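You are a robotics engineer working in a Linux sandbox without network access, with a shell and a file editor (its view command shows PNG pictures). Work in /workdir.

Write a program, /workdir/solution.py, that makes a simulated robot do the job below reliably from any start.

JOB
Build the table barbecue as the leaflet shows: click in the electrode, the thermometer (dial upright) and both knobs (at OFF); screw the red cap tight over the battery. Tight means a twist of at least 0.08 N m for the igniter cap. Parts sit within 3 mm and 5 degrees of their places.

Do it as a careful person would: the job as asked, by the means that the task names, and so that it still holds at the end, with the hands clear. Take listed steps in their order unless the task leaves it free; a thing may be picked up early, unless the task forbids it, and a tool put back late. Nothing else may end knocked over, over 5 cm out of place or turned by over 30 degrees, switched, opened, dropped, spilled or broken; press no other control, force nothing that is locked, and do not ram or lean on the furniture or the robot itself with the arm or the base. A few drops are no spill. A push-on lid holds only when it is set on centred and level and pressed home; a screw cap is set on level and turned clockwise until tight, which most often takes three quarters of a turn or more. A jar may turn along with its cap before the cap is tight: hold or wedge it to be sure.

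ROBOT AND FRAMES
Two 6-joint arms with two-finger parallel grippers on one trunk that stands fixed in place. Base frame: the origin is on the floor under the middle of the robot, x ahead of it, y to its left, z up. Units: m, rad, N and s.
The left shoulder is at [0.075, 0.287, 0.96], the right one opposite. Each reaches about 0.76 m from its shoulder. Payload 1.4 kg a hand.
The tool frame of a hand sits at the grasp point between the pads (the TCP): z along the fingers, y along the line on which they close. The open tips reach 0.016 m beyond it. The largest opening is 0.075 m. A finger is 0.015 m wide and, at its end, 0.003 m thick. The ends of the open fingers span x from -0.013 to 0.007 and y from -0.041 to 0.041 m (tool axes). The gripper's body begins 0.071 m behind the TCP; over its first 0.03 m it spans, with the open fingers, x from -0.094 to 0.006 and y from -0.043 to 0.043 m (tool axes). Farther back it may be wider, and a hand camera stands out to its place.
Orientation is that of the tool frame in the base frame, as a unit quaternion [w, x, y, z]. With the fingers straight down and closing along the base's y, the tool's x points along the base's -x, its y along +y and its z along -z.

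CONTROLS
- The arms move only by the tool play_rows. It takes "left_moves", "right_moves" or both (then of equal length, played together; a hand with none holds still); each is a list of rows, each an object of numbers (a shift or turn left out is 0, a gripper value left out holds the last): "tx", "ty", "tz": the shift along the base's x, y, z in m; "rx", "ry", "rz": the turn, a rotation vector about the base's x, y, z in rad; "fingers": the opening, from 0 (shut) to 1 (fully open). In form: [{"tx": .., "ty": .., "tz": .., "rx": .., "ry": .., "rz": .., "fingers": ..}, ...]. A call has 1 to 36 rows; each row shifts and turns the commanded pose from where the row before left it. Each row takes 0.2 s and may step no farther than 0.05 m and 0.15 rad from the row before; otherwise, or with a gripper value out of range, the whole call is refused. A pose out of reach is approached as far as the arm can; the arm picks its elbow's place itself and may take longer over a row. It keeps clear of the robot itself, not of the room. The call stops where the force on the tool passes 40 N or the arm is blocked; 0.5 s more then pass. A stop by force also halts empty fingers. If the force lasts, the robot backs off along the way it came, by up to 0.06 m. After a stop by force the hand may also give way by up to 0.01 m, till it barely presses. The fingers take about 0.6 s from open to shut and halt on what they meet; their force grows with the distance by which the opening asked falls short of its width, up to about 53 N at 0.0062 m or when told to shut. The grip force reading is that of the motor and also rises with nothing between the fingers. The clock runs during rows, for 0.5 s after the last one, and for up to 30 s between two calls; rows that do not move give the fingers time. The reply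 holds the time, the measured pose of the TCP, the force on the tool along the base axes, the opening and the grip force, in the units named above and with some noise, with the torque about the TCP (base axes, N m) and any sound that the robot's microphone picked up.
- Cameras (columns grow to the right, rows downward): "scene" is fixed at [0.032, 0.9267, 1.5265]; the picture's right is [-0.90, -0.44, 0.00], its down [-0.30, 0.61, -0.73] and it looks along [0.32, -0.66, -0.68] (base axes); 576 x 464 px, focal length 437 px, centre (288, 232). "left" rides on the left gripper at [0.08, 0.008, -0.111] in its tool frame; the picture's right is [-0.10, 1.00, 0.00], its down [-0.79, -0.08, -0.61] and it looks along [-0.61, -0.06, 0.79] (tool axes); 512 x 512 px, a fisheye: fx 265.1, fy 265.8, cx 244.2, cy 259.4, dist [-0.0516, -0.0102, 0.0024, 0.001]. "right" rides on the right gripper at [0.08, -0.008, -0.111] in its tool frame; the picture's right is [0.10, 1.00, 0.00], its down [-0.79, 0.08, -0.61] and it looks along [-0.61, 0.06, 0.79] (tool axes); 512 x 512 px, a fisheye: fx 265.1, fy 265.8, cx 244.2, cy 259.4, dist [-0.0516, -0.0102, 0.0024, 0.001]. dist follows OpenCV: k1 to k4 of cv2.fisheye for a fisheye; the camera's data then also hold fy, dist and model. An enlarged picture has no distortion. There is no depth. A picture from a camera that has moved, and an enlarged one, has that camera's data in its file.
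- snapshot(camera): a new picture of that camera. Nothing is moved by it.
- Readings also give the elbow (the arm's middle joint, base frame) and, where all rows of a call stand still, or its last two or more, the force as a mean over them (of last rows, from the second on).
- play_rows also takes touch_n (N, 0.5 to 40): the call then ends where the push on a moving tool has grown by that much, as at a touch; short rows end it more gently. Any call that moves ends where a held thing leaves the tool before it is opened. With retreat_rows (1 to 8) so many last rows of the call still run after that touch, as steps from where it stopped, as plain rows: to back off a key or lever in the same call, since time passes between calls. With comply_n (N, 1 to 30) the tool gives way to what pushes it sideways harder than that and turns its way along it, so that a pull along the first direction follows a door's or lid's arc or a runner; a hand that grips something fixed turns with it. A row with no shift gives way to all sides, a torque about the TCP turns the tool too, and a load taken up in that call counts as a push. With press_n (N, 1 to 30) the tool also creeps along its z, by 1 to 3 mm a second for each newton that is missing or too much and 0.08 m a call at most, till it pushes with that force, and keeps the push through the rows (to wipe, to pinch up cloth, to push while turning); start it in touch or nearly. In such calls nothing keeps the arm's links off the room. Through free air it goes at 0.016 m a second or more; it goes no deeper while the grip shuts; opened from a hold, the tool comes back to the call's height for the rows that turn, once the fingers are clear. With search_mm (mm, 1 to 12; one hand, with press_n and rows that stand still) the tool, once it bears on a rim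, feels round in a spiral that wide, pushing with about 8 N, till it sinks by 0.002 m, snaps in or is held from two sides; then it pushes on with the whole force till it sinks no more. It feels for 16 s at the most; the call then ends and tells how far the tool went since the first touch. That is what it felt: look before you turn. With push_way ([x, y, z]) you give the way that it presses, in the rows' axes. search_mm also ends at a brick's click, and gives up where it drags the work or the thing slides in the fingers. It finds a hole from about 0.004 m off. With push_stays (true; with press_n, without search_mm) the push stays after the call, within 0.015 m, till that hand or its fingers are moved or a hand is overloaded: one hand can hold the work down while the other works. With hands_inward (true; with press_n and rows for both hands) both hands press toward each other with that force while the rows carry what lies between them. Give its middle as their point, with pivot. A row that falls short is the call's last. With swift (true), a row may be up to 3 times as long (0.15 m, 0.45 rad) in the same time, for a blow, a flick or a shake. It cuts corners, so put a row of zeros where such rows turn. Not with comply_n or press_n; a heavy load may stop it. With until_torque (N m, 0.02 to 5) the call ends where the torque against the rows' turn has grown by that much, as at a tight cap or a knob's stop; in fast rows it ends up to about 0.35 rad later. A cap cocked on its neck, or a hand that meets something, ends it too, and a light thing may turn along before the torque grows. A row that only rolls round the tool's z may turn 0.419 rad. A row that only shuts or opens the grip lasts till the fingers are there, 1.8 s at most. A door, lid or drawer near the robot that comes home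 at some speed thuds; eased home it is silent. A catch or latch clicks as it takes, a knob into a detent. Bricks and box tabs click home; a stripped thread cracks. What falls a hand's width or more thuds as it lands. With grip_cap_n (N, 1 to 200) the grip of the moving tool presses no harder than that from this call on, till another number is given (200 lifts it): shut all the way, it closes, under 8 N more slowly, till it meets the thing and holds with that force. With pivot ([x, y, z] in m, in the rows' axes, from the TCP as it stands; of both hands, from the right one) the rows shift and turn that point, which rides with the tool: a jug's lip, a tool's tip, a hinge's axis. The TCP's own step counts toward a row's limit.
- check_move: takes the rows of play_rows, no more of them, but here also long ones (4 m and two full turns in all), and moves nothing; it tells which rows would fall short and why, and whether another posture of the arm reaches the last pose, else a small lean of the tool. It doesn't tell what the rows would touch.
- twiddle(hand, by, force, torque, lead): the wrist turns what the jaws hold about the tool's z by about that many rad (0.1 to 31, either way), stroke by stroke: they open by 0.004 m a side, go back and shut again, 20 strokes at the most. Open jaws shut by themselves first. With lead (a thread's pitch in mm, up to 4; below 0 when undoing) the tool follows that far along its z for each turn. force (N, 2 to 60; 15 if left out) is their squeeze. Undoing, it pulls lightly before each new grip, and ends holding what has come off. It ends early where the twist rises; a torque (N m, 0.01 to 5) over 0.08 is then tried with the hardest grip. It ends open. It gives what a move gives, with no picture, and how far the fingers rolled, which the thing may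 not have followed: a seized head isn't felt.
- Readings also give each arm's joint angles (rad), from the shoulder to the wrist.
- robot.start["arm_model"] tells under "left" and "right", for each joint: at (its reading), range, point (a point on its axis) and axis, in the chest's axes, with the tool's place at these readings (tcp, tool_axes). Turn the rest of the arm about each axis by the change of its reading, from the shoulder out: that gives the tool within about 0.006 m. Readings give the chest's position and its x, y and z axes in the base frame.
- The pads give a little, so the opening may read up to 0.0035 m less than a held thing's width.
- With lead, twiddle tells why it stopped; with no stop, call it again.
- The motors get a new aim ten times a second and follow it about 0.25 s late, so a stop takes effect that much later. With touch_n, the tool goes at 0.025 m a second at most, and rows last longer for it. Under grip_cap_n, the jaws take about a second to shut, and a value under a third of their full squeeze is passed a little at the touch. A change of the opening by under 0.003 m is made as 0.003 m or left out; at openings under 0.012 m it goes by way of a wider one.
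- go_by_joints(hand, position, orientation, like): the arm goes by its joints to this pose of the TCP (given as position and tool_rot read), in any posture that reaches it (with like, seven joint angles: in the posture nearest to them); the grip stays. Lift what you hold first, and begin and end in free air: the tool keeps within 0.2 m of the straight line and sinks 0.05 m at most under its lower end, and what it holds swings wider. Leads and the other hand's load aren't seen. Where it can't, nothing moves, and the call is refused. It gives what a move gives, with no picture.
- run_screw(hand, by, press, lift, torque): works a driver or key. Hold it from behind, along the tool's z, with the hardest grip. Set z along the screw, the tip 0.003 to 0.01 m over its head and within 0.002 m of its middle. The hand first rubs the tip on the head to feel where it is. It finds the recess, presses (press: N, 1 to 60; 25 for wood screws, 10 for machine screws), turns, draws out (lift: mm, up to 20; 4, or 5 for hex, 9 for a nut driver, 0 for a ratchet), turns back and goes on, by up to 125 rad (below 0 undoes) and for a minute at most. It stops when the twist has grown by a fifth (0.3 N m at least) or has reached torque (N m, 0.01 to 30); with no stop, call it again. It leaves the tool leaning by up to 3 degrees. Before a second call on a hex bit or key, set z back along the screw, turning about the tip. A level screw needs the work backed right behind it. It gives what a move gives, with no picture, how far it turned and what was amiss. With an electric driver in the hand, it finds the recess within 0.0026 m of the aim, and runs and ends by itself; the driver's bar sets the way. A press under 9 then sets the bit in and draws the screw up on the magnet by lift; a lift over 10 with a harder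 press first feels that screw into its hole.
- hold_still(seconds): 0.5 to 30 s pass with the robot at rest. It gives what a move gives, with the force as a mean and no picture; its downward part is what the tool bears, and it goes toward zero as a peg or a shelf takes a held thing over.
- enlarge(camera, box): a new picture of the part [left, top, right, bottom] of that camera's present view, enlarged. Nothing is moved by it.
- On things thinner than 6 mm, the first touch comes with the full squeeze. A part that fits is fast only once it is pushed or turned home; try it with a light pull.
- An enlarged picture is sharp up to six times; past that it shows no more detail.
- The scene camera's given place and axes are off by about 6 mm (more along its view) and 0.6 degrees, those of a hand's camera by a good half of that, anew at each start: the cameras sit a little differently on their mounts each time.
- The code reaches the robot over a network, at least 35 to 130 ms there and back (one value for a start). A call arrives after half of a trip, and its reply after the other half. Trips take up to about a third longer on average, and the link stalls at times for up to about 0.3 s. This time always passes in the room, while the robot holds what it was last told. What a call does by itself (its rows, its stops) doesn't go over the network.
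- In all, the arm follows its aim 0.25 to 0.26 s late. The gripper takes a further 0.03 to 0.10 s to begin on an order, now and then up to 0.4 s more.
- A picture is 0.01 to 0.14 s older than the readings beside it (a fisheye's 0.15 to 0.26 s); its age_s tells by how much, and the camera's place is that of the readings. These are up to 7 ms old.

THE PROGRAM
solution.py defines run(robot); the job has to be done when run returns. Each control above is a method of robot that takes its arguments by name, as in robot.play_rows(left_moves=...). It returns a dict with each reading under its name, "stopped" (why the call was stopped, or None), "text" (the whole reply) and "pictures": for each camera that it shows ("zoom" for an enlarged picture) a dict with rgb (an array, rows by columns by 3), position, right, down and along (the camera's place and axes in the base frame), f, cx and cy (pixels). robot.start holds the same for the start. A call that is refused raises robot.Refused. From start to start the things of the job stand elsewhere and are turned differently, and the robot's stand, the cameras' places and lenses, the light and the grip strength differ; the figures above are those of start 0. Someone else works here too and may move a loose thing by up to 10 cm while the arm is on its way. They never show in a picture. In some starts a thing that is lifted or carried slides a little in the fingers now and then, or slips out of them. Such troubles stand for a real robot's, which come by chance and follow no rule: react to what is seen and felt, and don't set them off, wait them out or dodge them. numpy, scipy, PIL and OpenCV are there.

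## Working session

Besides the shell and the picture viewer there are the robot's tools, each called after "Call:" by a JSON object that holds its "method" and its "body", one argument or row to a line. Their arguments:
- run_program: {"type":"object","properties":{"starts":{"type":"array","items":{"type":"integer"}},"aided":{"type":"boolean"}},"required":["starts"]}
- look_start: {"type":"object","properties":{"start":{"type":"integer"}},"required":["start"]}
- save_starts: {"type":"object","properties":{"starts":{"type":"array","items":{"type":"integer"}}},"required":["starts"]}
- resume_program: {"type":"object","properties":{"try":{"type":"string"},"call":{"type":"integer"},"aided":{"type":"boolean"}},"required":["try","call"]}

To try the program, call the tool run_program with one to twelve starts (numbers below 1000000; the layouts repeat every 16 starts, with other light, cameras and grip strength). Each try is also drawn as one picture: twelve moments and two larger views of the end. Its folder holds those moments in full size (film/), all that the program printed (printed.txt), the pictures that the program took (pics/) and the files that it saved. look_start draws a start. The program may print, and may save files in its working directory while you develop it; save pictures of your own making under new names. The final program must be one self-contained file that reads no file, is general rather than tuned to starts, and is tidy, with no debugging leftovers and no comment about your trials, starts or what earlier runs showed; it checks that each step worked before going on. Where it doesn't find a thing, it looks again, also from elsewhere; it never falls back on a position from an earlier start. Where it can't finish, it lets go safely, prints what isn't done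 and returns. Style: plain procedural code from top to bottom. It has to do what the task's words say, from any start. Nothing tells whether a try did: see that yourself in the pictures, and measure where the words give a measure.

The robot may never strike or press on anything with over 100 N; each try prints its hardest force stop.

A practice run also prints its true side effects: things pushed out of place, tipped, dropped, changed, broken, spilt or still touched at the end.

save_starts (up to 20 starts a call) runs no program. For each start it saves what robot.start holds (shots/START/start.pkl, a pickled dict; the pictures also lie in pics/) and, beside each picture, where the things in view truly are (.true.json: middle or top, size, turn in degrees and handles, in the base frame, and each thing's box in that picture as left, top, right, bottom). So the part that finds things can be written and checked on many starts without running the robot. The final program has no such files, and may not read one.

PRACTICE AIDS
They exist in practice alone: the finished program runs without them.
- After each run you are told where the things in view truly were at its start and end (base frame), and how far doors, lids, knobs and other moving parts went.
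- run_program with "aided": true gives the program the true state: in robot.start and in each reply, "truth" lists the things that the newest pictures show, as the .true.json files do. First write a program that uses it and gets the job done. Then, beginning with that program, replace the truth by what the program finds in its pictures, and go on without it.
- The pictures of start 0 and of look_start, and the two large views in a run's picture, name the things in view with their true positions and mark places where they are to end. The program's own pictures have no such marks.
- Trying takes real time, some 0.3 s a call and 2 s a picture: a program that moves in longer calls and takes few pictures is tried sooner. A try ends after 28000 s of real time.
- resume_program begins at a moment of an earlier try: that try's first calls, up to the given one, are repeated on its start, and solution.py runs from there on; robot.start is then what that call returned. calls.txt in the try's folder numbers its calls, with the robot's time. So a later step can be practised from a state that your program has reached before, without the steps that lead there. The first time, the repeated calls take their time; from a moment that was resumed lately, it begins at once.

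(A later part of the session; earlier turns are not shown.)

```bash
cd /workdir && cat src/a_base.py src/b_mesh.py src/c_models.py
```

```text
"""Builds the table barbecue with two soft arms, guided by the hand cameras."""
import functools
import itertools

import cv2
import numpy as np
from scipy.spatial import ConvexHull
from scipy.spatial.transform import Rotation

cv2.setNumThreads(1)
MM = 0.001
DEG = np.pi / 180
UP = np.array([0.0, 0.0, 1.0])

# ---------------------------------------------------------------- poses


def rot_x(a):
    c, s = np.cos(a), np.sin(a)
    return np.array([[1, 0, 0], [0, c, -s], [0, s, c]])


def rot_y(a):
    c, s = np.cos(a), np.sin(a)
    return np.array([[c, 0, s], [0, 1, 0], [-s, 0, c]])


def rot_z(a):
    c, s = np.cos(a), np.sin(a)
    return np.array([[c, -s, 0], [s, c, 0], [0, 0, 1]])


def rot(vector):
    return cv2.Rodrigues(np.asarray(vector, float))[0]


def rotvec(R):
    return Rotation.from_matrix(R).as_rotvec()


def pose(R=np.eye(3), p=(0, 0, 0)):
    T = np.eye(4)
    T[:3, :3] = R
    T[:3, 3] = p
    return T


def shift(x, y, z):
    return pose(p=(x, y, z))


def spin(a):
    return pose(rot_z(a))


def raised(T, height):
    return shift(0, 0, height) @ T


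def inverse(T):
    return np.linalg.inv(T)


def carry(T, points):
    """Points moved by a pose, or by each of a stack of poses."""
    moved = np.atleast_2d(points) @ np.swapaxes(T[..., :3, :3], -1, -2) + T[..., None, :3, 3]
    return moved if np.ndim(points) > 1 else moved[..., 0, :]


def nudge(T, step):
    """T shifted by step[:3] and turned by step[3:] about its origin, both in the outer axes."""
    return pose(rot(step[3:]) @ T[:3, :3], T[:3, 3] + step[:3])


def step_to(A, B):
    """The step for which nudge(A, step) is B."""
    return np.r_[B[:3, 3] - A[:3, 3], rotvec(B[:3, :3] @ A[:3, :3].T)]


def skew(v):
    return np.array([[0, -v[2], v[1]], [v[2], 0, -v[0]], [-v[1], v[0], 0]])


def norm(v):
    return np.linalg.norm(v, axis=-1)


def unit(v):
    return v / (norm(v)[..., None] + 1e-12)


def wrap(a):
    return (a + np.pi) % (2 * np.pi) - np.pi


def yaw_of(T):
    return np.arctan2(T[1, 0] - T[0, 1], T[0, 0] + T[1, 1])


def tilt_of(T):
    return np.arccos(np.clip(T[..., 2, 2], -1, 1))


def pointing(yaw, pitch=0.0):
    """The tool's axes with the fingers down and the camera at the back of this heading, tipped ahead by pitch."""
    return rot_z(yaw) @ rot_y(-pitch) @ np.diag([-1.0, 1.0, -1.0])


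# ---------------------------------------------------------------- meshes (given in mm)

PAINTS = {"table": (140, 142, 140), "green": (62, 104, 76), "grey": (125, 130, 135), "steel": (135, 133, 128),
          "brass": (150, 115, 35), "black": (35, 36, 38), "iron": (50, 50, 52), "white": (215, 215, 205),
          "red": (165, 45, 42), "blue": (30, 60, 125), "brown": (95, 82, 64), "wood": (110, 78, 60),
          "beech": (185, 140, 85), "hand": (58, 60, 64), "lime": (70, 150, 80)}
PAINT_NUMBER = {name: i for i, name in enumerate(PAINTS)}


def tones(rgb):
    """Lightness and two tints on a log scale, so that steps do not depend on exposure or colour cast."""
    v = np.log(np.asarray(rgb, np.float32) + 14)
    r, g, b = v[..., 0], v[..., 1], v[..., 2]
    return np.stack([(r + g + b) / 3, 2 * (r - g), 2 * (b - (r + g) / 2)], -1)


PAINT_TONES = tones(list(PAINTS.values()))


def loft(rings, paint, closed=False):
    """Skin over anticlockwise outlines; paint names one colour, or one for each band."""
    rings = np.asarray(rings, float)
    count, k = rings.shape[:2]
    bands = count if closed else count - 1
    paints = [paint] * bands if isinstance(paint, str) else paint
    faces = [(i * k + j, i * k + (j + 1) % k, (i + 1) % count * k + (j + 1) % k, (i + 1) % count * k + j)
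             for i in range(bands) for j in range(k)]
    colours = [paints[i] for i in range(bands) for _ in range(k)]
    if not closed:
        for j in range((k - 1) // 2):
            quad = (j, j + 1, k - 2 - j, k - 1 - j)
            faces += [quad[::-1], tuple((count - 1) * k + q for q in quad)]
            colours += [paints[0], paints[-1]]
    return rings.reshape(-1, 3), np.array(faces), [PAINT_NUMBER[c] for c in colours]


def lathe(profile, paint, x=0, y=0, closed=False, sides=24):
    a = np.arange(sides) * 2 * np.pi / sides
    return loft([np.c_[x + r * np.cos(a), y + r * np.sin(a), np.full(sides, z)] for r, z in profile], paint, closed)


def outline(hx, hy, z, radius=0, x=0, y=0):
    """A rectangle with these half sizes, with round corners if it has a radius."""
    turns = np.linspace(0, np.pi / 2, 5) if radius else [0]
    return [(x + sx * (hx - radius) + radius * np.cos(a + k * np.pi / 2),
             y + sy * (hy - radius) + radius * np.sin(a + k * np.pi / 2), z)
            for k, (sx, sy) in enumerate([(1, 1), (-1, 1), (-1, -1), (1, -1)]) for a in turns]


def block(x, y, hx, hy, z0, z1, paint):
    return loft([outline(hx, hy, z0, 0, x, y), outline(hx, hy, z1, 0, x, y)], paint)


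def prism(section, y0, y1, paint):
    """An anticlockwise (x, z) section drawn out along y."""
    return loft([[(x, y, z) for x, z in section] for y in (y1, y0)], paint)


def turned(piece, R, offset=(0, 0, 0)):
    return piece[0] @ R.T + offset, piece[1], piece[2]


def solid(pieces):
    """One mesh in metres, with its edges; an edge is marked where the surface folds or changes colour."""
    starts = np.cumsum([0] + [len(p[0]) for p in pieces])
    points = np.vstack([p[0] for p in pieces]) * MM
    faces = np.vstack([p[1] + s for p, s in zip(pieces, starts)])
    paint = np.concatenate([p[2] for p in pieces])
    corners = points[faces]
    normals = unit(np.cross(corners[:, 2] - corners[:, 0], corners[:, 3] - corners[:, 1]))
    sides = {}
    for f, quad in enumerate(faces.tolist()):
        for a, b in zip(quad, quad[1:] + quad[:1]):
            if a != b:
                sides.setdefault((min(a, b), max(a, b)), []).append(f)
    edges = np.array([(a, b, f[0], f[-1]) for (a, b), f in sides.items()])
    f, g = edges[:, 2], edges[:, 3]
    marked = ((normals[f] * normals[g]).sum(1) < 0.85) | (paint[f] != paint[g])
    return dict(points=points, faces=faces, paint=paint, normals=normals, edges=edges, marked=marked)


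def shell(pieces, spacing=8):
    """Convex pieces for keeping clear: the planes of each, and dots along their edges."""
    planes = [np.unique(ConvexHull(points * MM).equations.round(5), axis=0) for points, _, _ in pieces]
    dots = [np.linspace(points[a], points[b], 2 + int(norm(points[a] - points[b]) / spacing))
            for points, faces, _ in pieces for quad in faces for a, b in zip(quad, np.roll(quad, 1)) if a < b]
    dots = np.vstack(dots) * MM
    kept = np.unique(np.rint(dots / (0.3 * spacing * MM)), axis=0, return_index=True)[1]
    return dict(planes=np.vstack(planes).astype(np.float32), starts=np.cumsum([0] + [len(p) for p in planes[:-1]]),
                dots=dots[kept], low=dots.min(0), high=dots.max(0))


def clearance(points, bodies, enough=0.03):
    """The least distance, up to enough, of each set of points (..., n, 3) from bodies given as (shell, pose)."""
    flat = points.reshape(-1, 3).astype(np.float32)
    least = np.full(len(flat), enough, np.float32)
    for body, T in bodies:
        corners = carry(T, np.stack(np.meshgrid(*zip(body["low"], body["high"])), -1).reshape(-1, 3))
        near, back = np.arange(len(flat)), inverse(T).astype(np.float32)
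        for k in (2, 1, 0):
            column = flat[near, k]
            near = near[(column < corners[:, k].max() + enough) & (column > corners[:, k].min() - enough)]
        for first in range(0, len(near), 4000):
            some = near[first:first + 4000]
            heights = body["planes"][:, :3] @ carry(back, flat[some]).T + body["planes"][:, 3:]
            least[some] = np.minimum(least[some], np.maximum.reduceat(heights, body["starts"]).min(0))
    return least.reshape(points.shape[:-1]).min(-1)


# ---------------------------------------------------------------- the hand's shape, in the tool's axes

# z, then the edges in x, then the inner and the outer face beyond half the opening
FINGER = [(-65, -89.3, 6, 4.1, 23.4), (-55, -81.2, 6.1, 3.5, 24.9), (-40, -54.2, 6.2, 2.6, 18.9),
          (-25, -39.1, 6.3, 1.6, 12.5), (-12, -28.1, 6.4, 0.8, 7.3), (0, -17.4, 6.5, 0.5, 5.25), (14, -4, 6.5, 0.1, 3),
          (16, -3, 4.5, 0, 2.2)]
WIDEST = 0.075
WRIST_PIECES = [block(-44, 0, 50, 43, -101, -66, "hand"), lathe([(31, -215), (31, -101)], "hand", -44, sides=8),
                block(35, 0, 50, 8, -138, -124, "hand"), block(90, 0, 16, 22, -142, -106, "hand")]


def finger_pieces(gap, first=0, last=len(FINGER)):
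    rings = np.array([[(b, o, z), (a, o, z), (a, i, z), (b, i, z)] for z, a, b, i, o in FINGER[first:last]], float)
    rings[..., 1] += gap / MM / 2
    return [loft(rings, "hand"), loft(rings[:, ::-1] * (1, -1, 1), "hand")]


@functools.cache
def hand_shape(gap):
    fingers = finger_pieces(gap, 0, 3) + finger_pieces(gap, 2, 5) + finger_pieces(gap, 4)
    body = shell(fingers + WRIST_PIECES, 18)
    body["dots"] = np.vstack([body["dots"][body["dots"][:, 2] < -0.03], shell(fingers[2:], 7)["dots"]])
    return dict(mesh=solid(finger_pieces(gap) + WRIST_PIECES[:2]), shell=body,
                hull=body["dots"][ConvexHull(body["dots"]).vertices])


def hand_at(gap):
    return hand_shape(round(float(min(gap, WIDEST)) * 2, 3) / 2)


# ---------------------------------------------------------------- the things, each upright on z = 0


def tube(profile, paint, height, sides=16):
    return turned(lathe(profile, paint, sides=sides), rot_x(-np.pi / 2), (0, 0, height))


def firebox_pieces():
    """The panel is at -y; the origin lies under the middle of the box."""
    body = loft([outline(125.5, 81.4, 27, 10.4), outline(130.5, 86, 104, 12.4), outline(136, 91, 104, 16.4),
                 outline(136, 91, 108, 16.4), outline(130, 85, 108, 10.4), outline(130, 85, 115, 10.4),
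                 outline(126, 81.1, 118, 6.4), outline(126, 81.1, 97.5, 6.4), outline(120, 75, 97.5, 1),
                 outline(120, 75, 29.5, 1)], ["green"] * 6 + ["grey"] * 3)
    walls = [block(0, 0, 126, 82, 0, 29.5, "green")]
    fittings = [block(0, -121.8, 125, 30.2, 46, 95, "green"),
                lathe([(10.7, 95), (10.7, 99.8), (7.3, 99.8), (7.3, 95)], "black", 0, -122, sides=16),
                lathe([(5.9, 29.5), (5.9, 39.3)], "steel", -52, 0, sides=16),
                lathe([(2, 39.3), (2, 47), (1, 49)], "brass", -52, 0, sides=10)]
    for s in (-1, 1):
        walls += [loft([outline(3, 82, 29.5, 0, s * 123), outline(5.2, 86, 97.5, 0, s * 125.2)], "green"),
                  block(0, s * 80.5, 126, 5.5, 29.5, 97.5, "green"),
                  block(s * 128, 0, 2, 85, 97.5, 118, "green"), block(0, s * 83, 130, 2, 97.5, 118, "green"),
                  block(s * 131, 0, 5, 91, 103, 108, "green"), block(0, s * 86, 136, 5, 103, 108, "green")]
        fittings += [lathe([(2.6, 95), (2.6, 106.7), (1.4, 109.2)], "brass", s * 80, -122, sides=12),
                     lathe([(3.3, 41), (3.3, 48.6), (2.1, 51.6)], "brass", s * 80, -57, sides=12),
                     lathe([(2.25, 41), (2.25, 49.2), (1.1, 51.7)], "steel", s * 80, 57, sides=8),
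                     block(0, s * 72.4, 120, 3.3, 68.6, 68.7, "steel")]
        for e in (-1, 1):
            fittings += [block(s * 80, e * 57.1, 10.8, 8.9, 29.5, 41, "grey"),
                         block(s * 25.9, 1.1 + e * 53.9, 6.4, 1.25, 29.5, 37.6, "steel"),
                         block(s * 31.1, 1.1 + e * 48.7, 1.25, 6.4, 29.5, 37.6, "steel")]
            fittings += [prism([(e * x, 81.4), (e * x - 3, 77.4), (e * x - 3, 68.7), (e * x + 3, 68.7), (e * x + 3, 77.4)],
                               s * 72.4 - 3.3, s * 72.4 + 3.3, "steel") for x in (29.1, 50.9, 109.1)]
    return [body] + fittings, walls + fittings


def stand_pieces():
    foot = block(0, 0, 57, 204, 0, 95, "beech")
    leaflet = turned(block(0, 0, 1.5, 204, 0, 290, "white"), rot_y(0.32), (-60, 0, 95))
    behind = prism([(-65, 0), (60, 0), (60, 375), (25, 375), (-65, 95)], -210, 210, "beech")
    return [foot, leaflet], [behind]


def rack_pieces():
    wood = block(0, 0, 25, 55, 0, 24, "beech")
    return [wood] + [lathe([(r, 24), (r, 24.1)], "black", 0, y, sides=12) for r, y in ((2.5, -29), (7, 31))], [wood]


def electrode_pieces():
    return ([lathe([(5.7, 0), (6.2, 0.6), (6.2, 20.8), (3, 23.9)], "white", sides=20),
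             lathe([(1, 23.9), (1, 28.9)], "grey", sides=6)],
            [lathe([(6.4, 0), (6.4, 21), (1, 29)], "white", sides=12)])


def cup_pieces():
    return ([loft([outline(26.4, 48.6, 0, 7), outline(28, 49.5, 22, 7), outline(27, 48.5, 22, 6),
                   outline(25.5, 47.7, 3, 6)], "steel")], [block(0, 0, 28, 49.5, 0, 22, "steel")])


def burner_pieces():
    """The brass end is at -y."""
    rings = [lathe([(outer, 0), (outer, 2.5), (inner, 2.5), (inner, 0)], "steel", 0, y, True, 16)
             for outer, inner, y in ((9.6, 4.8, -57), (9.3, 3.3, 57))]
    body = tube([(5.5, -46), (7.5, -44.1), (8.7, -44), (8.7, -27.2), (7.5, -27.1), (7.5, 46.6), (5.5, 48.6)],
                ["brown", "brass", "brass", "brass", "brown", "brown"], 14.2)
    return (rings + [block(0, 0, 9.9, 48.5, 0, 6.6, "brown"), body],
            [block(0, 0, 10, 48.5, 0, 23, "brown"), block(0, 0, 9.6, 66.5, 0, 3, "steel")])


def tent_pieces():
    roof = [(0, 22), (-25, 9.6), (-25, 0), (-22.5, 0), (-22.5, 7), (0, 18.5), (22.5, 7), (22.5, 0), (25, 0), (25, 9.6)]
    points, faces, paint = prism(roof, -74, 74, "brown")
    ends = np.array([(0, 1, 4, 5), (1, 2, 3, 4), (5, 6, 9, 0), (6, 7, 8, 9)])
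    faces = np.vstack([faces[:10], ends[:, ::-1], ends + 10])
    return [(points, faces, paint[:1] * len(faces))], [prism(roof[:3] + roof[-2:], -74, 74, "brown")]


def grate_pieces():
    ends = [block(0, s * 76.3, 62, 3.2, 0, 13, "iron") for s in (-1, 1)]
    bars = [block(x, 0, 2.4, 73.1, 0.8, 12.8, "iron") for x in (-59.7, -48.4, -37, -11.4, 0, 11.4, 37, 48.4, 59.7)]
    return ends + bars, ends + [block(x, 0, 13.8, 73.1, 0, 13, "iron") for x in (-48.4, 0, 48.4)]


def knob_pieces():
    """The white mark points along +y."""
    return ([lathe([(18, 0), (18, 4.5), (14.6, 5.5), (15, 21.9)], "black", sides=32),
             block(0, 7, 1.8, 6.1, 23.6, 23.7, "white")], [lathe([(18, 0), (18, 24)], "black", sides=12)])


def battery_pieces():
    return ([lathe([(7.1, 0), (7.1, 33.6), (7.1, 48.5)], ["blue", "steel"]),
             lathe([(2.75, 48.5), (2.75, 50.2)], "steel", sides=12)], [lathe([(7.3, 0), (7.3, 50)], "blue", sides=12)])


def cap_pieces():
    return [lathe([(14.7, 4.7), (14.7, 24)], "red", sides=32)], [lathe([(15.3, 0), (15.3, 24)], "red", sides=12)]


def hood_pieces():
    """The thermometer's hole is at -y."""
    bends = np.radians([0, 15, 30, 45, 60, 72, 82, 89.9])
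    dome = loft([outline(100.4 + 34.1 * np.cos(t) ** 0.8, 54.4 + 34.8 * np.cos(t) ** 0.8, 63.4 * np.sin(t) ** 0.9, 9 + 12 * t)
                 for t in bends], "green")
    grommet = lathe([(12.2, 63.4), (12.2, 67.7), (11.4, 68.8), (5, 68.8), (2.8, 66.5), (2.79, 66.5)],
                    ["green", "steel", "steel", "steel", "black"], 0, -38)
    handle = turned(prism([p[:2] for p in outline(9.8, 7.6, 0, 2, 12.4, 97.8)], -60.3, 60.3, "wood"), rot_z(np.pi / 2))
    posts = [lathe([(5, 63.4), (5, 90.2)], "steel", s * 48, 12.4, sides=12) for s in (-1, 1)]
    rough = loft([outline(135, 89.5, 0), outline(133, 88, 25), outline(122, 76, 54), outline(108, 62, 64)], "green")
    return [dome, grommet, handle] + posts, [rough, block(0, -38, 12, 12, 63, 69, "steel"), block(0, 12.4, 60.5, 10, 90, 106, "wood")] + posts


def thermometer_pieces():
    """The top of the dial is at +y."""
    arc = [(r * np.cos(a), r * np.sin(a)) for r, way in ((16.15, 1), (13.85, -1)) for a in np.linspace(0.79, 1.49, 4)[::way]]
    return ([lathe([(0.5, -0.8), (2.55, 3.2), (2.55, 24.25)], "steel", sides=12),
             lathe([(20, 24.25), (20, 34.25), (18.6, 36), (16.9, 36), (16.89, 36)], ["steel"] * 3 + ["black"], sides=32),
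             turned(block(7.6, 0, 6.1, 0.6, 36, 36.1, "red"), rot_z(-2.4)),
             lathe([(1.5, 36), (1.5, 36.15)], "white", sides=8),
             loft([[(x, y, z) for x, y in arc] for z in (36, 36.05)], "lime")],
            [lathe([(2.5, 0), (2.5, 24)], "steel", sides=6), lathe([(20.3, 24), (20.3, 36)], "steel", sides=16)])


def pad_middle(pitch, overlap):
    """The point of the pad that lies this far over the lowest point of a finger that is tipped by pitch."""
    x, z = np.meshgrid(np.arange(-14, 7, 0.2), np.arange(-10, 16.1, 0.2))
    levels, back, front = np.array(FINGER)[:, :3].T
    pad = np.stack([x, 0 * x, z], -1)[(x >= np.interp(z, levels, back)) & (x <= np.interp(z, levels, front))]
    heights = pad @ pointing(0, pitch)[2]
    return pad[abs(heights - heights.min() - overlap) < 0.2].mean(0) * MM


def grips(points, yaws, pitches, overlap, width, tilt=0, roll=0, price=0):
    """Ways to hold a thing by these points as it lies tilted by tilt; the fingertips pass the point by overlap."""
    ways = []
    for pitch in pitches:
        pad = pad_middle(pitch * DEG, overlap)
        for (point, extra), yaw in itertools.product(points, yaws):
            R = rot_y(-tilt * DEG) @ rot_x(roll * DEG) @ pointing(yaw * DEG, pitch * DEG)
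            point = np.array(point) * MM
            ways.append((pose(R, point - R @ pad), point, width * MM, price + extra + (pitch / 50) ** 2))
    return ways


def kind(pieces, turns=1, rests=(np.eye(4),)):
    """turns is the order of its symmetry about z; rests are the poses in which it can lie on the table."""
    return dict(mesh=solid(pieces[0]), shell=shell(pieces[1]), turns=turns, rests=rests)


def part(pieces, turns, ways, slack, squeeze, rests=(np.eye(4),)):
    """A thing to be handled: the ways to hold it, how much wider the fingers open, and their force."""
    facts = kind(pieces, turns, rests)
    tools, points, widths, costs = map(np.array, zip(*ways))
    return dict(facts, tools=tools, points=points, widths=widths, costs=costs, slack=slack * MM, squeeze=squeeze)


def lying(tilt, height, middle=0):
    return raised(pose(rot_y(tilt * DEG)), height * MM) @ shift(0, 0, -middle * MM)


def along(reach, height, price):
    return [((0, y, height), price * (y / reach) ** 2) for y in np.linspace(-reach, reach, 5)]


ROUND = 24
LEANS, AROUND, ALONG, ACROSS = range(-40, 51, 5), range(0, 360, 15), (0, 180), (90, 270)
KINDS = {}


def describe_kinds():
    upright = np.eye(4)
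    dial = [((0, 0, 30), 0)]
    handle = [((x, 12.4, 98), (x / 15) ** 2) for x in (-10, 0, 10)]
    KINDS.update(
        firebox=kind(firebox_pieces()), stand=kind(stand_pieces()), rack=kind(rack_pieces()),
        electrode=part(electrode_pieces(), ROUND, grips([((0, 0, 14), 0)], [0], LEANS, 7, 12)
                       + grips([((0, 0, 12), 0)], ALONG, LEANS, 4.6, 12, 90), 12, 30, (upright, lying(90, 6, 12))),
        cup=part(cup_pieces(), 2, grips(along(24, 16, 0.5), ACROSS, LEANS, 8, 55)
                 + grips([((0, 48.5, 16), 0)], ALONG, LEANS, 6, 1, price=2), 14, 6),
        burner=part(burner_pieces(), 1, grips(along(22, 4.8, 0.6), ACROSS, LEANS, 3.6, 19.8), 14, 30),
        tent=part(tent_pieces(), 2, grips(along(30, 6, 0.8), ACROSS, LEANS, 4.8, 50), 14, 25),
        grate=part(grate_pieces(), 2, grips(along(10, 8, 1), ACROSS, LEANS, 6.5, 27.6), 15, 50),
        knob=part(knob_pieces(), 1, grips([((0, 0, 16), 0)], AROUND, range(-40, 41, 10), 7, 30), 14, 50),
        battery=part(battery_pieces(), ROUND, grips([((0, 0, 44), 0)], [0], LEANS, 5.5, 14)
                     + grips([((0, 0, 30), 0)], ALONG, LEANS, 5.5, 14, 90), 16, 25, (upright, lying(90, 7, 25))),
        cap=part(cap_pieces(), ROUND, grips([((0, 0, 16), 0)], [0], LEANS, 8, 30), 14, 20),
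        hood=part(hood_pieces(), 1, grips(handle, ALONG, range(-60, 61, 5), 12, 19.6)
                  + grips(handle, ALONG, LEANS, 12, 24, roll=40, price=1), 20, 50),
        thermometer=part(thermometer_pieces(), ROUND, grips(dial, [0], range(-60, 76, 5), 6, 40)
                         + grips(dial, ALONG, range(-25, 16, 5), 7, 40, 90, price=1)
                         + grips(dial, [0], LEANS, 4.8, 40, 180), 14, 30,
                         (lying(52, 0.9), lying(90, 20, 30), lying(180, 36))))
```

```bash
cd /workdir && cat src/d_fit.py src/e_arm.py src/f_world.py
```

```text
# ---------------------------------------------------------------- fitting meshes to pictures


def project(lens, X):
    """Pixels of points that are given in the camera's axes."""
    if "dist" not in lens:
        return X[..., :2] / np.maximum(X[..., 2:], 1e-4) * lens["f"] + (lens["cx"], lens["cy"])
    r = np.hypot(X[..., 0], X[..., 1]) + 1e-12
    t = np.arctan2(r, X[..., 2])
    bent = t * np.polyval(list(lens["dist"])[::-1] + [1], t * t)
    return X[..., :2] * (bent / r)[..., None] * (lens["f"], lens["fy"]) + (lens["cx"], lens["cy"])


def rays(lens, pixels):
    """Unit directions, in the camera's axes, of these pixels."""
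    v = (np.asarray(pixels, float) - (lens["cx"], lens["cy"])) / (lens["f"], lens.get("fy", lens["f"]))
    if "dist" not in lens:
        return unit(np.concatenate([v, np.ones_like(v[..., :1])], -1))
    bent = norm(v) + 1e-12
    t = bent
    for _ in range(8):
        t = bent / np.polyval(list(lens["dist"])[::-1] + [1], np.minimum(t * t, 2))
    return np.concatenate([v * (np.sin(t) / bent)[..., None], np.cos(t)[..., None]], -1)


def in_picture(lens, pixels, border=4):
    height, width = lens["rgb"].shape[:2]
    inside = ((pixels > border) & (pixels < (width - border, height - border))).all(-1)
    if "dist" in lens:
        inside &= norm(pixels - (lens["cx"], lens["cy"])) < 1.0 * lens["f"] - border
    return inside


def sample(image, pixels):
    at = (pixels - 0.5).astype(np.float32)
    return cv2.remap(image, at[..., 0], at[..., 1], cv2.INTER_LINEAR, borderMode=cv2.BORDER_REPLICATE)


def first_hits(directions, bodies):
    """Distance, paint, normal and body number of what each ray meets first; bodies are (mesh, pose in the camera)."""
    count = len(directions)
    depth, paint, normal, body = np.full(count, 9.0), np.zeros(count, int), np.zeros((count, 3)), np.full(count, -1)
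    d = directions.astype(np.float32)
    for number, (mesh, T) in enumerate(bodies):
        points = carry(T, mesh["points"])
        middle = (points.max(0) + points.min(0)) / 2
        ratio = norm(points - middle).max() / norm(middle)
        near = np.flatnonzero(d @ unit(middle) > (np.sqrt(1 - ratio ** 2) if ratio < 1 else -1))
        if not len(near):
            continue
        normals = mesh["normals"] @ T[:3, :3].T
        corners = points[mesh["faces"]]
        offset = (normals * corners[:, 0]).sum(1)
        front = np.flatnonzero(offset < 0)
        corners = unit(corners[front])
        centre = unit(corners.sum(1))
        spread = (corners * centre[:, None]).sum(2).min(1)
        ray, face = np.nonzero(d[near] @ centre.T.astype(np.float32) > (spread - 1e-6).astype(np.float32))
        ray = near[ray]
        walls = np.cross(corners, np.roll(corners, -1, 1))
        inside = (np.einsum("ij,ikj->ik", directions[ray], walls[face]) <= 1e-12).all(1)
        ray, face = ray[inside], front[face[inside]]
        far = offset[face] / np.minimum((directions[ray] * normals[face]).sum(1), -1e-9)
        order = np.argsort(-far)
        order = order[far[order] < depth[ray[order]]]
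        ray, face = ray[order], face[order]
        depth[ray], paint[ray], normal[ray], body[ray] = far[order], mesh["paint"][face], normals[face], number
    return depth, paint, normal, body


def edge_points(lens, mesh, T, others, spacing):
    """Points on the visible edges of a mesh at pose T in the camera, with the step in tone expected across them."""
    X = carry(T, mesh["points"])
    facing = ((mesh["normals"] @ T[:3, :3].T) * X[mesh["faces"][:, 0]]).sum(1) < 0
    a, b, f, g = mesh["edges"].T
    edge = np.flatnonzero((facing[f] != facing[g]) | (mesh["marked"] & facing[f]))
    A, B = X[a[edge]], X[b[edge]]
    length = np.r_[0, np.cumsum(norm(unit(A) - unit(B)) * lens["f"])]
    at = np.arange(spacing / 2, length[-1], spacing)
    k = np.searchsorted(length, at) - 1
    share = (at - length[k]) / (length[k + 1] - length[k])
    P = A[k] + share[:, None] * (B[k] - A[k])
    pixel = project(lens, P)
    keep = in_picture(lens, pixel) & (P[:, 2] > 0.01)
    k, share, P, pixel = k[keep], share[keep], P[keep], pixel[keep]
    along = unit(project(lens, P + 1e-4 * unit(B[k] - A[k])) - pixel)
    across = along[:, ::-1] * (-1, 1)
    directions = np.vstack([unit(P), rays(lens, pixel - 1.2 * across), rays(lens, pixel + 1.2 * across)])
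    depth, paint, normal, body = (np.split(v, 3) for v in first_hits(directions, [(mesh, T)] + others))
    far = norm(P)
    seen = depth[0] > far - 0.6 * MM
    for side in (1, 2):
        seen &= (body[side] <= 0) | (depth[side] > far - 3 * MM)
    seen &= (paint[1] != paint[2]) | ((normal[1] * normal[2]).sum(1) < 0.9) | (abs(depth[1] - depth[2]) > 3 * MM)
    step = PAINT_TONES[paint[2]] - PAINT_TONES[paint[1]]
    step[:, 0] = np.sign(step[:, 0]) * np.maximum(abs(step[:, 0]) - 0.45, 0)
    return dict(P=P[seen], pixel=pixel[seen], across=across[seen], step=step[seen], edge=edge[k][seen],
                share=share[seen])


def picture_tones(lens):
    if "tones" not in lens:
        lens["tones"] = tones(cv2.GaussianBlur(lens["rgb"].astype(np.float32), (0, 0), 0.7))
    return lens["tones"]


def nearby_edges(lens, points, reach, most=5):
    """Offsets (px) and strengths (0 to 1) of the picture's best edges across each point."""
    offsets = np.arange(-reach - 1.5, reach + 2)
    across = points["across"][:, None]
    line = points["pixel"][:, None] + offsets[None, :, None] * across
    profile = sum(sample(picture_tones(lens), line + k * across[..., ::-1] * (1, -1)) for k in (-2, 0, 2)) / 3
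    slope = np.diff(profile, axis=1)
    size = norm(points["step"])
    signed = np.maximum((slope * unit(points["step"])[:, None]).sum(2), 0)
    answer = np.where(size[:, None] > 0.3, signed, norm(slope))
    left, mid, right = answer[:, :-2], answer[:, 1:-1], answer[:, 2:]
    peak = (mid > left) & (mid >= right) & in_picture(lens, line[:, 1:-2], 2)
    place = np.arange(-reach, reach + 1) + 0.5 * (right - left) / np.maximum(2 * mid - left - right, 1e-6)
    faint = (0.016 + 0.045 * np.minimum(size, 1))[:, None]
    strength = peak * mid ** 2 / (mid ** 2 + faint ** 2) * (0.6 + 0.4 * mid / (mid.max(1, keepdims=True) + 1e-9))
    best = np.argsort(-strength, 1)[:, :most]
    return np.take_along_axis(place, best, 1), np.take_along_axis(strength, best, 1)


def pixel_motion(lens, points, C, origin):
    """How each point moves across its edge (px) for a step of the body about origin; C is the camera's pose."""
    P = points["P"]
    pull = np.stack([((project(lens, P + 1e-5 * e) - points["pixel"]) * points["across"]).sum(1)
                     for e in np.eye(3)], 1) / 1e-5 @ C[:3, :3].T
    return np.hstack([pull, np.cross(carry(C, P) - origin, pull)])


def coarse_search(J, place, strength, blur):
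    """The shift, in units of the prior, at which most points meet an edge: a narrowing random search."""
    pick = np.random.default_rng(0)
    if len(J) > 260:
        some = pick.choice(len(J), 260, replace=False)
        J, place, strength = J[some], place[some], strength[some]
    span = int(abs(place[strength > 0]).max(initial=1)) + 4
    grid = np.arange(-span, span + 0.5, 0.5)
    mean, root, best = np.zeros(J.shape[1]), np.eye(J.shape[1]), np.zeros(J.shape[1])
    for _ in range(7):
        width = max(blur, 0.2 * np.median(norm(J @ root)))
        table = (strength[..., None] * np.exp(-0.5 * ((grid - place[..., None]) / width) ** 2)).max(1)
        tries = np.vstack([best, mean + pick.standard_normal((500, len(mean))) @ root.T])
        cell = np.clip(np.rint((tries @ J.T + span) * 2), 0, len(grid) - 1).astype(int)
        score = table[np.arange(len(J)), cell].mean(1) - 0.004 * (tries ** 2).sum(1)
        elite = tries[np.argsort(-score)[:30]]
        best, mean = elite[0], elite.mean(0)
        root = np.linalg.cholesky(1.3 * np.cov(elite.T).reshape(len(mean), -1) + 0.08 * root @ root.T)
    return best


def fit(views, mesh, T, spread, others=(), rounds=3, search=True):
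    """Fits a mesh to pictures. views are (lens, camera pose), others (mesh, pose), all in one frame.

    The columns of spread are the steps of T that are as likely as one standard deviation. The result holds the pose,
    the information that the pictures gave about it, the share of edge points that found an edge and their number."""
    start, z = T, np.zeros(spread.shape[1])
    result = dict(T=T, info=np.zeros((6, 6)), pull=np.zeros(6), score=0.0, count=0, z=z)
    for turn in range(rounds):
        wide = search and turn < max(1, rounds - 2)
        J, place, strength = [], [], []
        for lens, C in views:
            back = inverse(C)
            scale = lens["f"] / norm((back @ T)[:3, 3])
            size = norm(np.ptp(mesh["points"], axis=0)) * scale
            grain = max(1, 0.12 * MM * scale + 0.0005 * size)
            points = edge_points(lens, mesh, back @ T, [(m, back @ S) for m, S in others],
                                 np.clip(size / (25 if wide else 50), 2, 9))
            if len(points["P"]) < 6:
                continue
            J.append(pixel_motion(lens, points, C, T[:3, 3]) / grain)
            reach = np.percentile(norm(J[-1] @ spread), 80) * (2.6 if turn == 0 else 1)
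            found = nearby_edges(lens, points, int(np.clip(reach * wide, 5, 50) * grain))
            place.append(found[0] / grain)
            strength.append(found[1])
        if not J:
            return dict(result, score=0.0, count=0)
        J, place, strength = np.vstack(J), np.vstack(place), np.vstack(strength)
        A = J @ spread
        weight = min(1.0, 120 / len(J)) / 0.7 ** 2
        if wide:
            shrink = 0.4 ** turn
            dz = coarse_search(A * shrink, place, strength, 1.2) * shrink
        else:
            dz = np.zeros_like(z)
        for width in (2.0, 1.5, 1.2, 1.0, 1.0, 1.0):
            miss = place - (A @ dz)[:, None]
            match = strength * np.exp(-0.5 * (miss / width) ** 2)
            best = match.argmax(1)[:, None]
            w, aim = np.take_along_axis(match, best, 1)[:, 0], np.take_along_axis(place, best, 1)[:, 0]
            dz = np.linalg.solve(A.T * w @ A * weight + np.eye(len(z)), A.T @ (w * aim) * weight - z)
        z = z + dz
        T = nudge(start, spread @ z)
        result = dict(T=T, info=J.T * w @ J * weight, pull=J.T @ (w * (aim - A @ dz)) * weight,
                      score=w.mean(), count=len(w), z=z)
    return result


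# ---------------------------------------------------------------- the arms

HANDS = ("left", "right")
FRICTION = np.array([0.11, 0.27, 0.08, 0.5, 0.42, 0.45]) * DEG
ARMS = {hand: dict(errors=np.zeros(18), heading=np.zeros(6), flank=np.zeros(6), lag=np.zeros(6), friction=FRICTION)
        for hand in HANDS}
ZEROS, SAG, SLOP, FOOT = slice(0, 6), slice(6, 9), slice(9, 15), slice(15, 18)
SIDE = {"left": -1.0, "right": 1.0}
JOINT_LOW = np.array([-2.583, -1.536, 0.035, -1.536, 0.035, -2.059])
JOINT_HIGH = np.array([3.019, 2.059, 3.054, 1.536, 3.107, 2.059])
SHOULDER, UPPER_ARM, FOREARM, WRIST = 0.02, 0.264, np.array([-0.06, 0, 0.245]), 0.074
WRIST_TO_TCP = np.array([0.044, 0, 0.1663])
FOREARM_OUTLINE = [(-112, 35), (-112, 18), (-75, -8), (-40, -35), (0, -40), (-25, 90), (-30, 180), (-22, 245), (-60, 282),
                   (-102, 262), (-104, 215), (-92, 175), (-92, 110), (-100, 60), (-112, 35)]
FOREARM_DOTS = MM * np.array([(x, y, z) for a, b in itertools.pairwise(np.array(FOREARM_OUTLINE))
                              for x, z in np.linspace(a, b, 1 + int(norm(a - b) / 22), False) for y in (-35, 0, 35)])


def other(hand):
    return HANDS[hand == "left"]


def arm_base(hand):
    return np.array([0.06, -0.3 * SIDE[hand], 0.96]) + ARMS[hand]["errors"][FOOT]


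def arm_chain(hand, q):
    """A point on each joint's axis, the axes and the tool's pose."""
    s = SIDE[hand]
    R1 = rot_z(s * q[0])
    R4 = R1 @ rot_y(q[1] + q[2] + q[3])
    R5 = R4 @ rot_x(s * q[4])
    R = R5 @ rot_y(q[5]) @ [[1, 0, 0], [0, 0, s], [0, -s, 0]]
    points = np.cumsum([arm_base(hand), R1[:, 0] * SHOULDER, (R1 @ rot_y(q[1]))[:, 2] * UPPER_ARM,
                        R1 @ rot_y(q[1] + q[2]) @ FOREARM, R4[:, 2] * WRIST, np.zeros(3)], 0)
    axes = np.array([s * UP, R1[:, 1], R1[:, 1], R1[:, 1], s * R4[:, 0], R5[:, 1]])
    return points, axes, pose(R, points[5] + R @ WRIST_TO_TCP)


def forward(hand, q):
    return arm_chain(hand, q)[2]


def joint_motion(hand, q, point):
    """The step of a point of the tool (in the base frame) for a turn of each joint."""
    points, axes, _ = arm_chain(hand, q)
    return np.vstack([np.cross(axes, point - points).T, axes.T])


def joints_for(hand, T):
    """Joint angles (elbow up) for one tool pose or a stack of them; NaN where the arm is too short."""
    s = SIDE[hand]
    R = T[..., :3, :3]
    w = T[..., :3, 3] - R @ WRIST_TO_TCP - arm_base(hand)
    swing = np.arctan2(w[..., 1], w[..., 0])
    c, n = np.cos(swing)[..., None], np.sin(swing)[..., None]
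    outward, sideways = c * R[..., 0, :] + n * R[..., 1, :], c * R[..., 1, :] - n * R[..., 0, :]
    q5 = np.arccos(np.clip(s * sideways[..., 2], -1, 1))
    q6 = np.arctan2(s * sideways[..., 0], sideways[..., 1])
    pitch = np.arctan2(outward[..., 2], R[..., 2, 2]) % (2 * np.pi)
    r = np.hypot(w[..., 0], w[..., 1]) - SHOULDER - WRIST * np.sin(pitch)
    u = w[..., 2] - WRIST * np.cos(pitch)
    fore = norm(FOREARM)
    cosine = (r * r + u * u - UPPER_ARM ** 2 - fore ** 2) / (2 * UPPER_ARM * fore)
    bend = np.arccos(np.where(abs(cosine) < 1, cosine, np.nan))
    q2 = np.arctan2(r, u) - np.arctan2(fore * np.sin(bend), UPPER_ARM + fore * np.cos(bend))
    q3 = bend + np.arctan2(-FOREARM[0], FOREARM[2])
    return np.stack([s * swing, q2, q3, pitch - q2 - q3, q5, q6], -1)


def forearm_points(hand, q):
    """Dots on the forearm and on the beak of its elbow, for one posture or a stack of them."""
    x, y, z = FOREARM_DOTS.T
    upper, fore, swing = q[..., 1:2], q[..., 1:2] + q[..., 2:3], SIDE[hand] * q[..., :1]
    out = SHOULDER + UPPER_ARM * np.sin(upper) + x * np.cos(fore) + z * np.sin(fore)
    up = UPPER_ARM * np.cos(upper) + z * np.cos(fore) - x * np.sin(fore)
    return arm_base(hand) + np.stack([out * np.cos(swing) - y * np.sin(swing), out * np.sin(swing) + y * np.cos(swing), up], -1)


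def joint_room(q):
    """How far (rad) a posture is from the nearest joint stop and from a straight elbow."""
    room = np.minimum(np.minimum(q - JOINT_LOW, JOINT_HIGH - q).min(-1), (q[..., 2] - 0.5) / 2)
    return np.where(np.isnan(room), -1, room)


# ---------------------------------------------------------------- what is believed: one Kalman filter over all frames
#
# Every node has a parent, a pose T in it and six places in the filter. An arm has eighteen: the zero error of each
# joint, the sag of three of them under the arm's weight, the present play in each, and the shift of its foot.

NODES = {}
BELIEF = {"cov": np.zeros((0, 0))}
ZERO_ERROR = np.array([0.5, 0.45, 0.6, 3.3, 1.7, 3.6]) * DEG
PLAY = np.array([0.07, 0.1, 0.12, 0.15, 0.15, 0.2]) * DEG
BACKLASH = np.array([0.07, 0.06, 0.01, 0.02, 0.03, 0.02]) * DEG
GIVE = np.array([0.25, 0.05, 0, 0.1, 0, 0]) * DEG


def new_places(sigmas):
    old = len(BELIEF["cov"])
    BELIEF["cov"] = np.pad(BELIEF["cov"], (0, len(sigmas)))
    BELIEF["cov"][old:, old:] = np.diag(np.square(sigmas))
    return np.arange(old, old + len(sigmas))


def doubt(across, height, tilt, turn):
    """The spread of a pose, from mm and degrees."""
    return np.diag([across * MM, across * MM, height * MM, tilt * DEG, tilt * DEG, turn * DEG])


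def set_node(name, parent, T, spread, **facts):
    """Enters a node, or gives it a new pose that owes nothing to its past."""
    node = NODES.setdefault(name, {})
    if "places" not in node:
        node["places"] = new_places(np.zeros(6))
    node.update(parent=parent, T=T, **facts)
    places = node["places"]
    BELIEF["cov"][places] = 0
    BELIEF["cov"][:, places] = 0
    loosen(name, spread)


def loosen(name, spread):
    places = NODES[name]["places"]
    BELIEF["cov"][np.ix_(places, places)] += spread @ spread.T


def note_pose(hand, read):
    """Enters the tool's pose as the motors tell it; what was learnt of the play in the joints fades as they move.

    A link trails its motor by the backlash, and gives a little to the torque on it."""
    arm = ARMS[hand]
    q = joints_for(hand, shift(*arm["errors"][FOOT]) @ read)
    if np.isnan(q).any():
        q = arm["encoders"]
    moved = abs(q - arm.get("q", q))
    kept = np.exp(-moved.max() / 0.25 - moved / 0.08)
    play = arm["places"][SLOP]
    arm["errors"][SLOP] *= kept
    BELIEF["cov"][play] *= kept[:, None]
    BELIEF["cov"][:, play] *= kept
    BELIEF["cov"][play, play] += PLAY ** 2 * (1 - kept ** 2)
    arm["flank"] = np.clip(arm["flank"] + (q - arm.get("q", q)) / (0.1 * DEG), -1, 1)
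    arm["twists"] = np.r_[arm["force"], arm["torque"]] @ joint_motion(hand, q, read[:3, 3])
    arm.update(q=q, lag=GIVE * arm["twists"] - BACKLASH * arm["flank"])


def note_readings(reply):
    for hand in HANDS:
        w, x, y, z = reply[hand + "_tool_rot"]
        ARMS[hand].update(read=pose(Rotation.from_quat([x, y, z, w]).as_matrix(), reply[hand + "_position"]),
                          encoders=np.delete(reply[hand + "_joint angles"], 2), gap=reply[hand + "_finger_gap"],
                          force=np.array(reply.get(hand + "_mean force", reply[hand + "_force"])),
                          torque=np.array(reply[hand + "_wrist_torque"]), squeeze=reply[hand + "_gripper_force"])
        note_pose(hand, ARMS[hand]["read"])


def joint_errors(hand, q):
    """True less read joint angles at this posture, and their dependence on the arm's places in the filter."""
    points, axes, T = arm_chain(hand, q)
    weights = np.array([points[2], points[3], carry(T, [-0.04, 0, -0.13])])
    levers = np.cross(weights[None] - points[1:4, None], -UP) @ axes[1]
    sag = (levers * np.triu(np.ones((3, 3)))) @ [12, 10, 10] - [5, 4, 0]
    share = np.hstack([np.eye(6), np.eye(6)[:, 1:4] * sag, np.eye(6), np.zeros((6, 3))])
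    return share @ ARMS[hand]["errors"] + ARMS[hand]["lag"], share


def true_joints(hand):
    return ARMS[hand]["q"] + joint_errors(hand, ARMS[hand]["q"])[0]


def lever(offset):
    """Carries a step over to a point that lies this far off."""
    L = np.eye(6)
    L[:3, 3:] = -skew(offset)
    return L


def both(R):
    return np.kron(np.eye(2), R)


def trace(name):
    """A node's pose in the base frame, and how it steps with each place of the filter."""
    J = np.zeros((6, len(BELIEF["cov"])))
    if name is None:
        return np.eye(4), J
    if name in ARMS:
        arm = ARMS[name]
        error, share = joint_errors(name, arm["q"])
        T = forward(name, arm["q"] + error)
        J[:, arm["places"]] = joint_motion(name, arm["q"] + error, T[:3, 3]) @ share
        J[:3, arm["places"][FOOT]] = np.eye(3)
        return T, J
    node = NODES[name]
    P, J = trace(node["parent"])
    T = P @ node["T"]
    J = lever(T[:3, 3] - P[:3, 3]) @ J
    J[:, node["places"]] += both(P[:3, :3])
    return T, J


def where(name):
    if name in NODES:
        return where(NODES[name]["parent"]) @ NODES[name]["T"]
    return np.eye(4) if name is None else forward(name, true_joints(name))


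def relative(name, base):
    """The pose of a node in the base frame, and how it steps against another node."""
    (T, J), (B, K) = trace(name), trace(base)
    return T, J - lever(T[:3, 3] - B[:3, 3]) @ K


def reparent(name, parent):
    node = NODES[name]
    T, H = relative(name, parent)
    back = inverse(where(parent))
    A = np.eye(len(BELIEF["cov"]))
    A[node["places"]] = both(back[:3, :3]) @ H
    BELIEF["cov"] = A @ BELIEF["cov"] @ A.T
    node.update(parent=parent, T=back @ T)


def root_of(cov):
    values, vectors = np.linalg.eigh(cov + np.eye(6) * 1e-12)
    return vectors * np.sqrt(np.maximum(values, 1e-12))


def apply_change(change):
    for node in NODES.values():
        node["T"] = nudge(node["T"], change[node["places"]])
    for arm in ARMS.values():
        arm["errors"] += change[arm["places"]]


def absorb(name, base, found, info, pull=np.zeros(6)):
    """Takes in that a node stands at the pose found, if base stands where it is believed to, with this information."""
    P, before = BELIEF["cov"], where(base)
    total = np.zeros(len(P))
    for _ in range(3):
        T, H = relative(name, base)
        moved = where(base) @ inverse(before)
        turn = both(moved[:3, :3])
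        now = turn @ info @ turn.T
        gain = P @ H.T @ np.linalg.inv(np.eye(6) + now @ H @ P @ H.T)
        change = gain @ (turn @ pull + now @ (step_to(T, moved @ found) + H @ total)) - total
        apply_change(change)
        total += change
    P = P - gain @ now @ H @ P
    BELIEF["cov"] = (P + P.T) / 2


def spread_against(name, base):
    H = relative(name, base)[1]
    return root_of(H @ BELIEF["cov"] @ H.T)


def take_fit(name, base, result, floor=doubt(0.2, 0.2, 0.15, 0.15)):
    """Absorbs a fit, but trusts it no further than the mesh is true."""
    damp = np.linalg.inv(np.eye(6) + result["info"] @ floor @ floor.T)
    absorb(name, base, result["T"], damp @ result["info"], damp @ result["pull"])


def camera_pose(lens):
    axes = np.array([lens["right"], lens["down"], lens["along"]]).T
    return pose(Rotation.from_matrix(axes).as_matrix(), lens["position"])


def begin_belief(start):
    """Straight ahead of its shoulder a tool stands about where it is read, however far the joints are off."""
    for arm in ARMS.values():
        arm["places"] = new_places(np.r_[ZERO_ERROR, [0.1 * DEG] * 3, PLAY, [2.5 * MM] * 3])
    note_readings(start)
    for hand, arm in ARMS.items():
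        ahead = arm_base(hand) + (0.32, 0, -0.06)
        motion = joint_motion(hand, joints_for(hand, pose(pointing(0), ahead)), ahead)
        A = np.eye(len(BELIEF["cov"]))
        A[np.ix_(arm["places"][FOOT], arm["places"][ZEROS])] = -motion[:3]
        BELIEF["cov"] = A @ BELIEF["cov"] @ A.T
        lens = start["pictures"][hand]
        arm.update(mount=inverse(arm["read"]) @ camera_pose(lens), lens=lens)
        set_node(hand + " camera", hand, arm["mount"], doubt(3.5, 3.5, 0.35, 0.35))
    set_node("table", None, shift(0, 0, 0.74), doubt(0, 3, 0, 0))


def things(*kinds):
    return [name for name, node in NODES.items() if "kind" in node and (not kinds or node["kind"] in kinds)]


def kind_of(name):
    return KINDS[NODES[name]["kind"]]


def holder_of(name):
    return NODES[name]["parent"] if NODES[name]["parent"] in HANDS else None


def load_of(hand):
    return next((name for name in things() if holder_of(name) == hand), None)


def middle_of(name):
    return carry(where(name), (kind_of(name)["shell"]["low"] + kind_of(name)["shell"]["high"]) / 2)


def table_height():
    return NODES["table"]["T"][2, 3]
```

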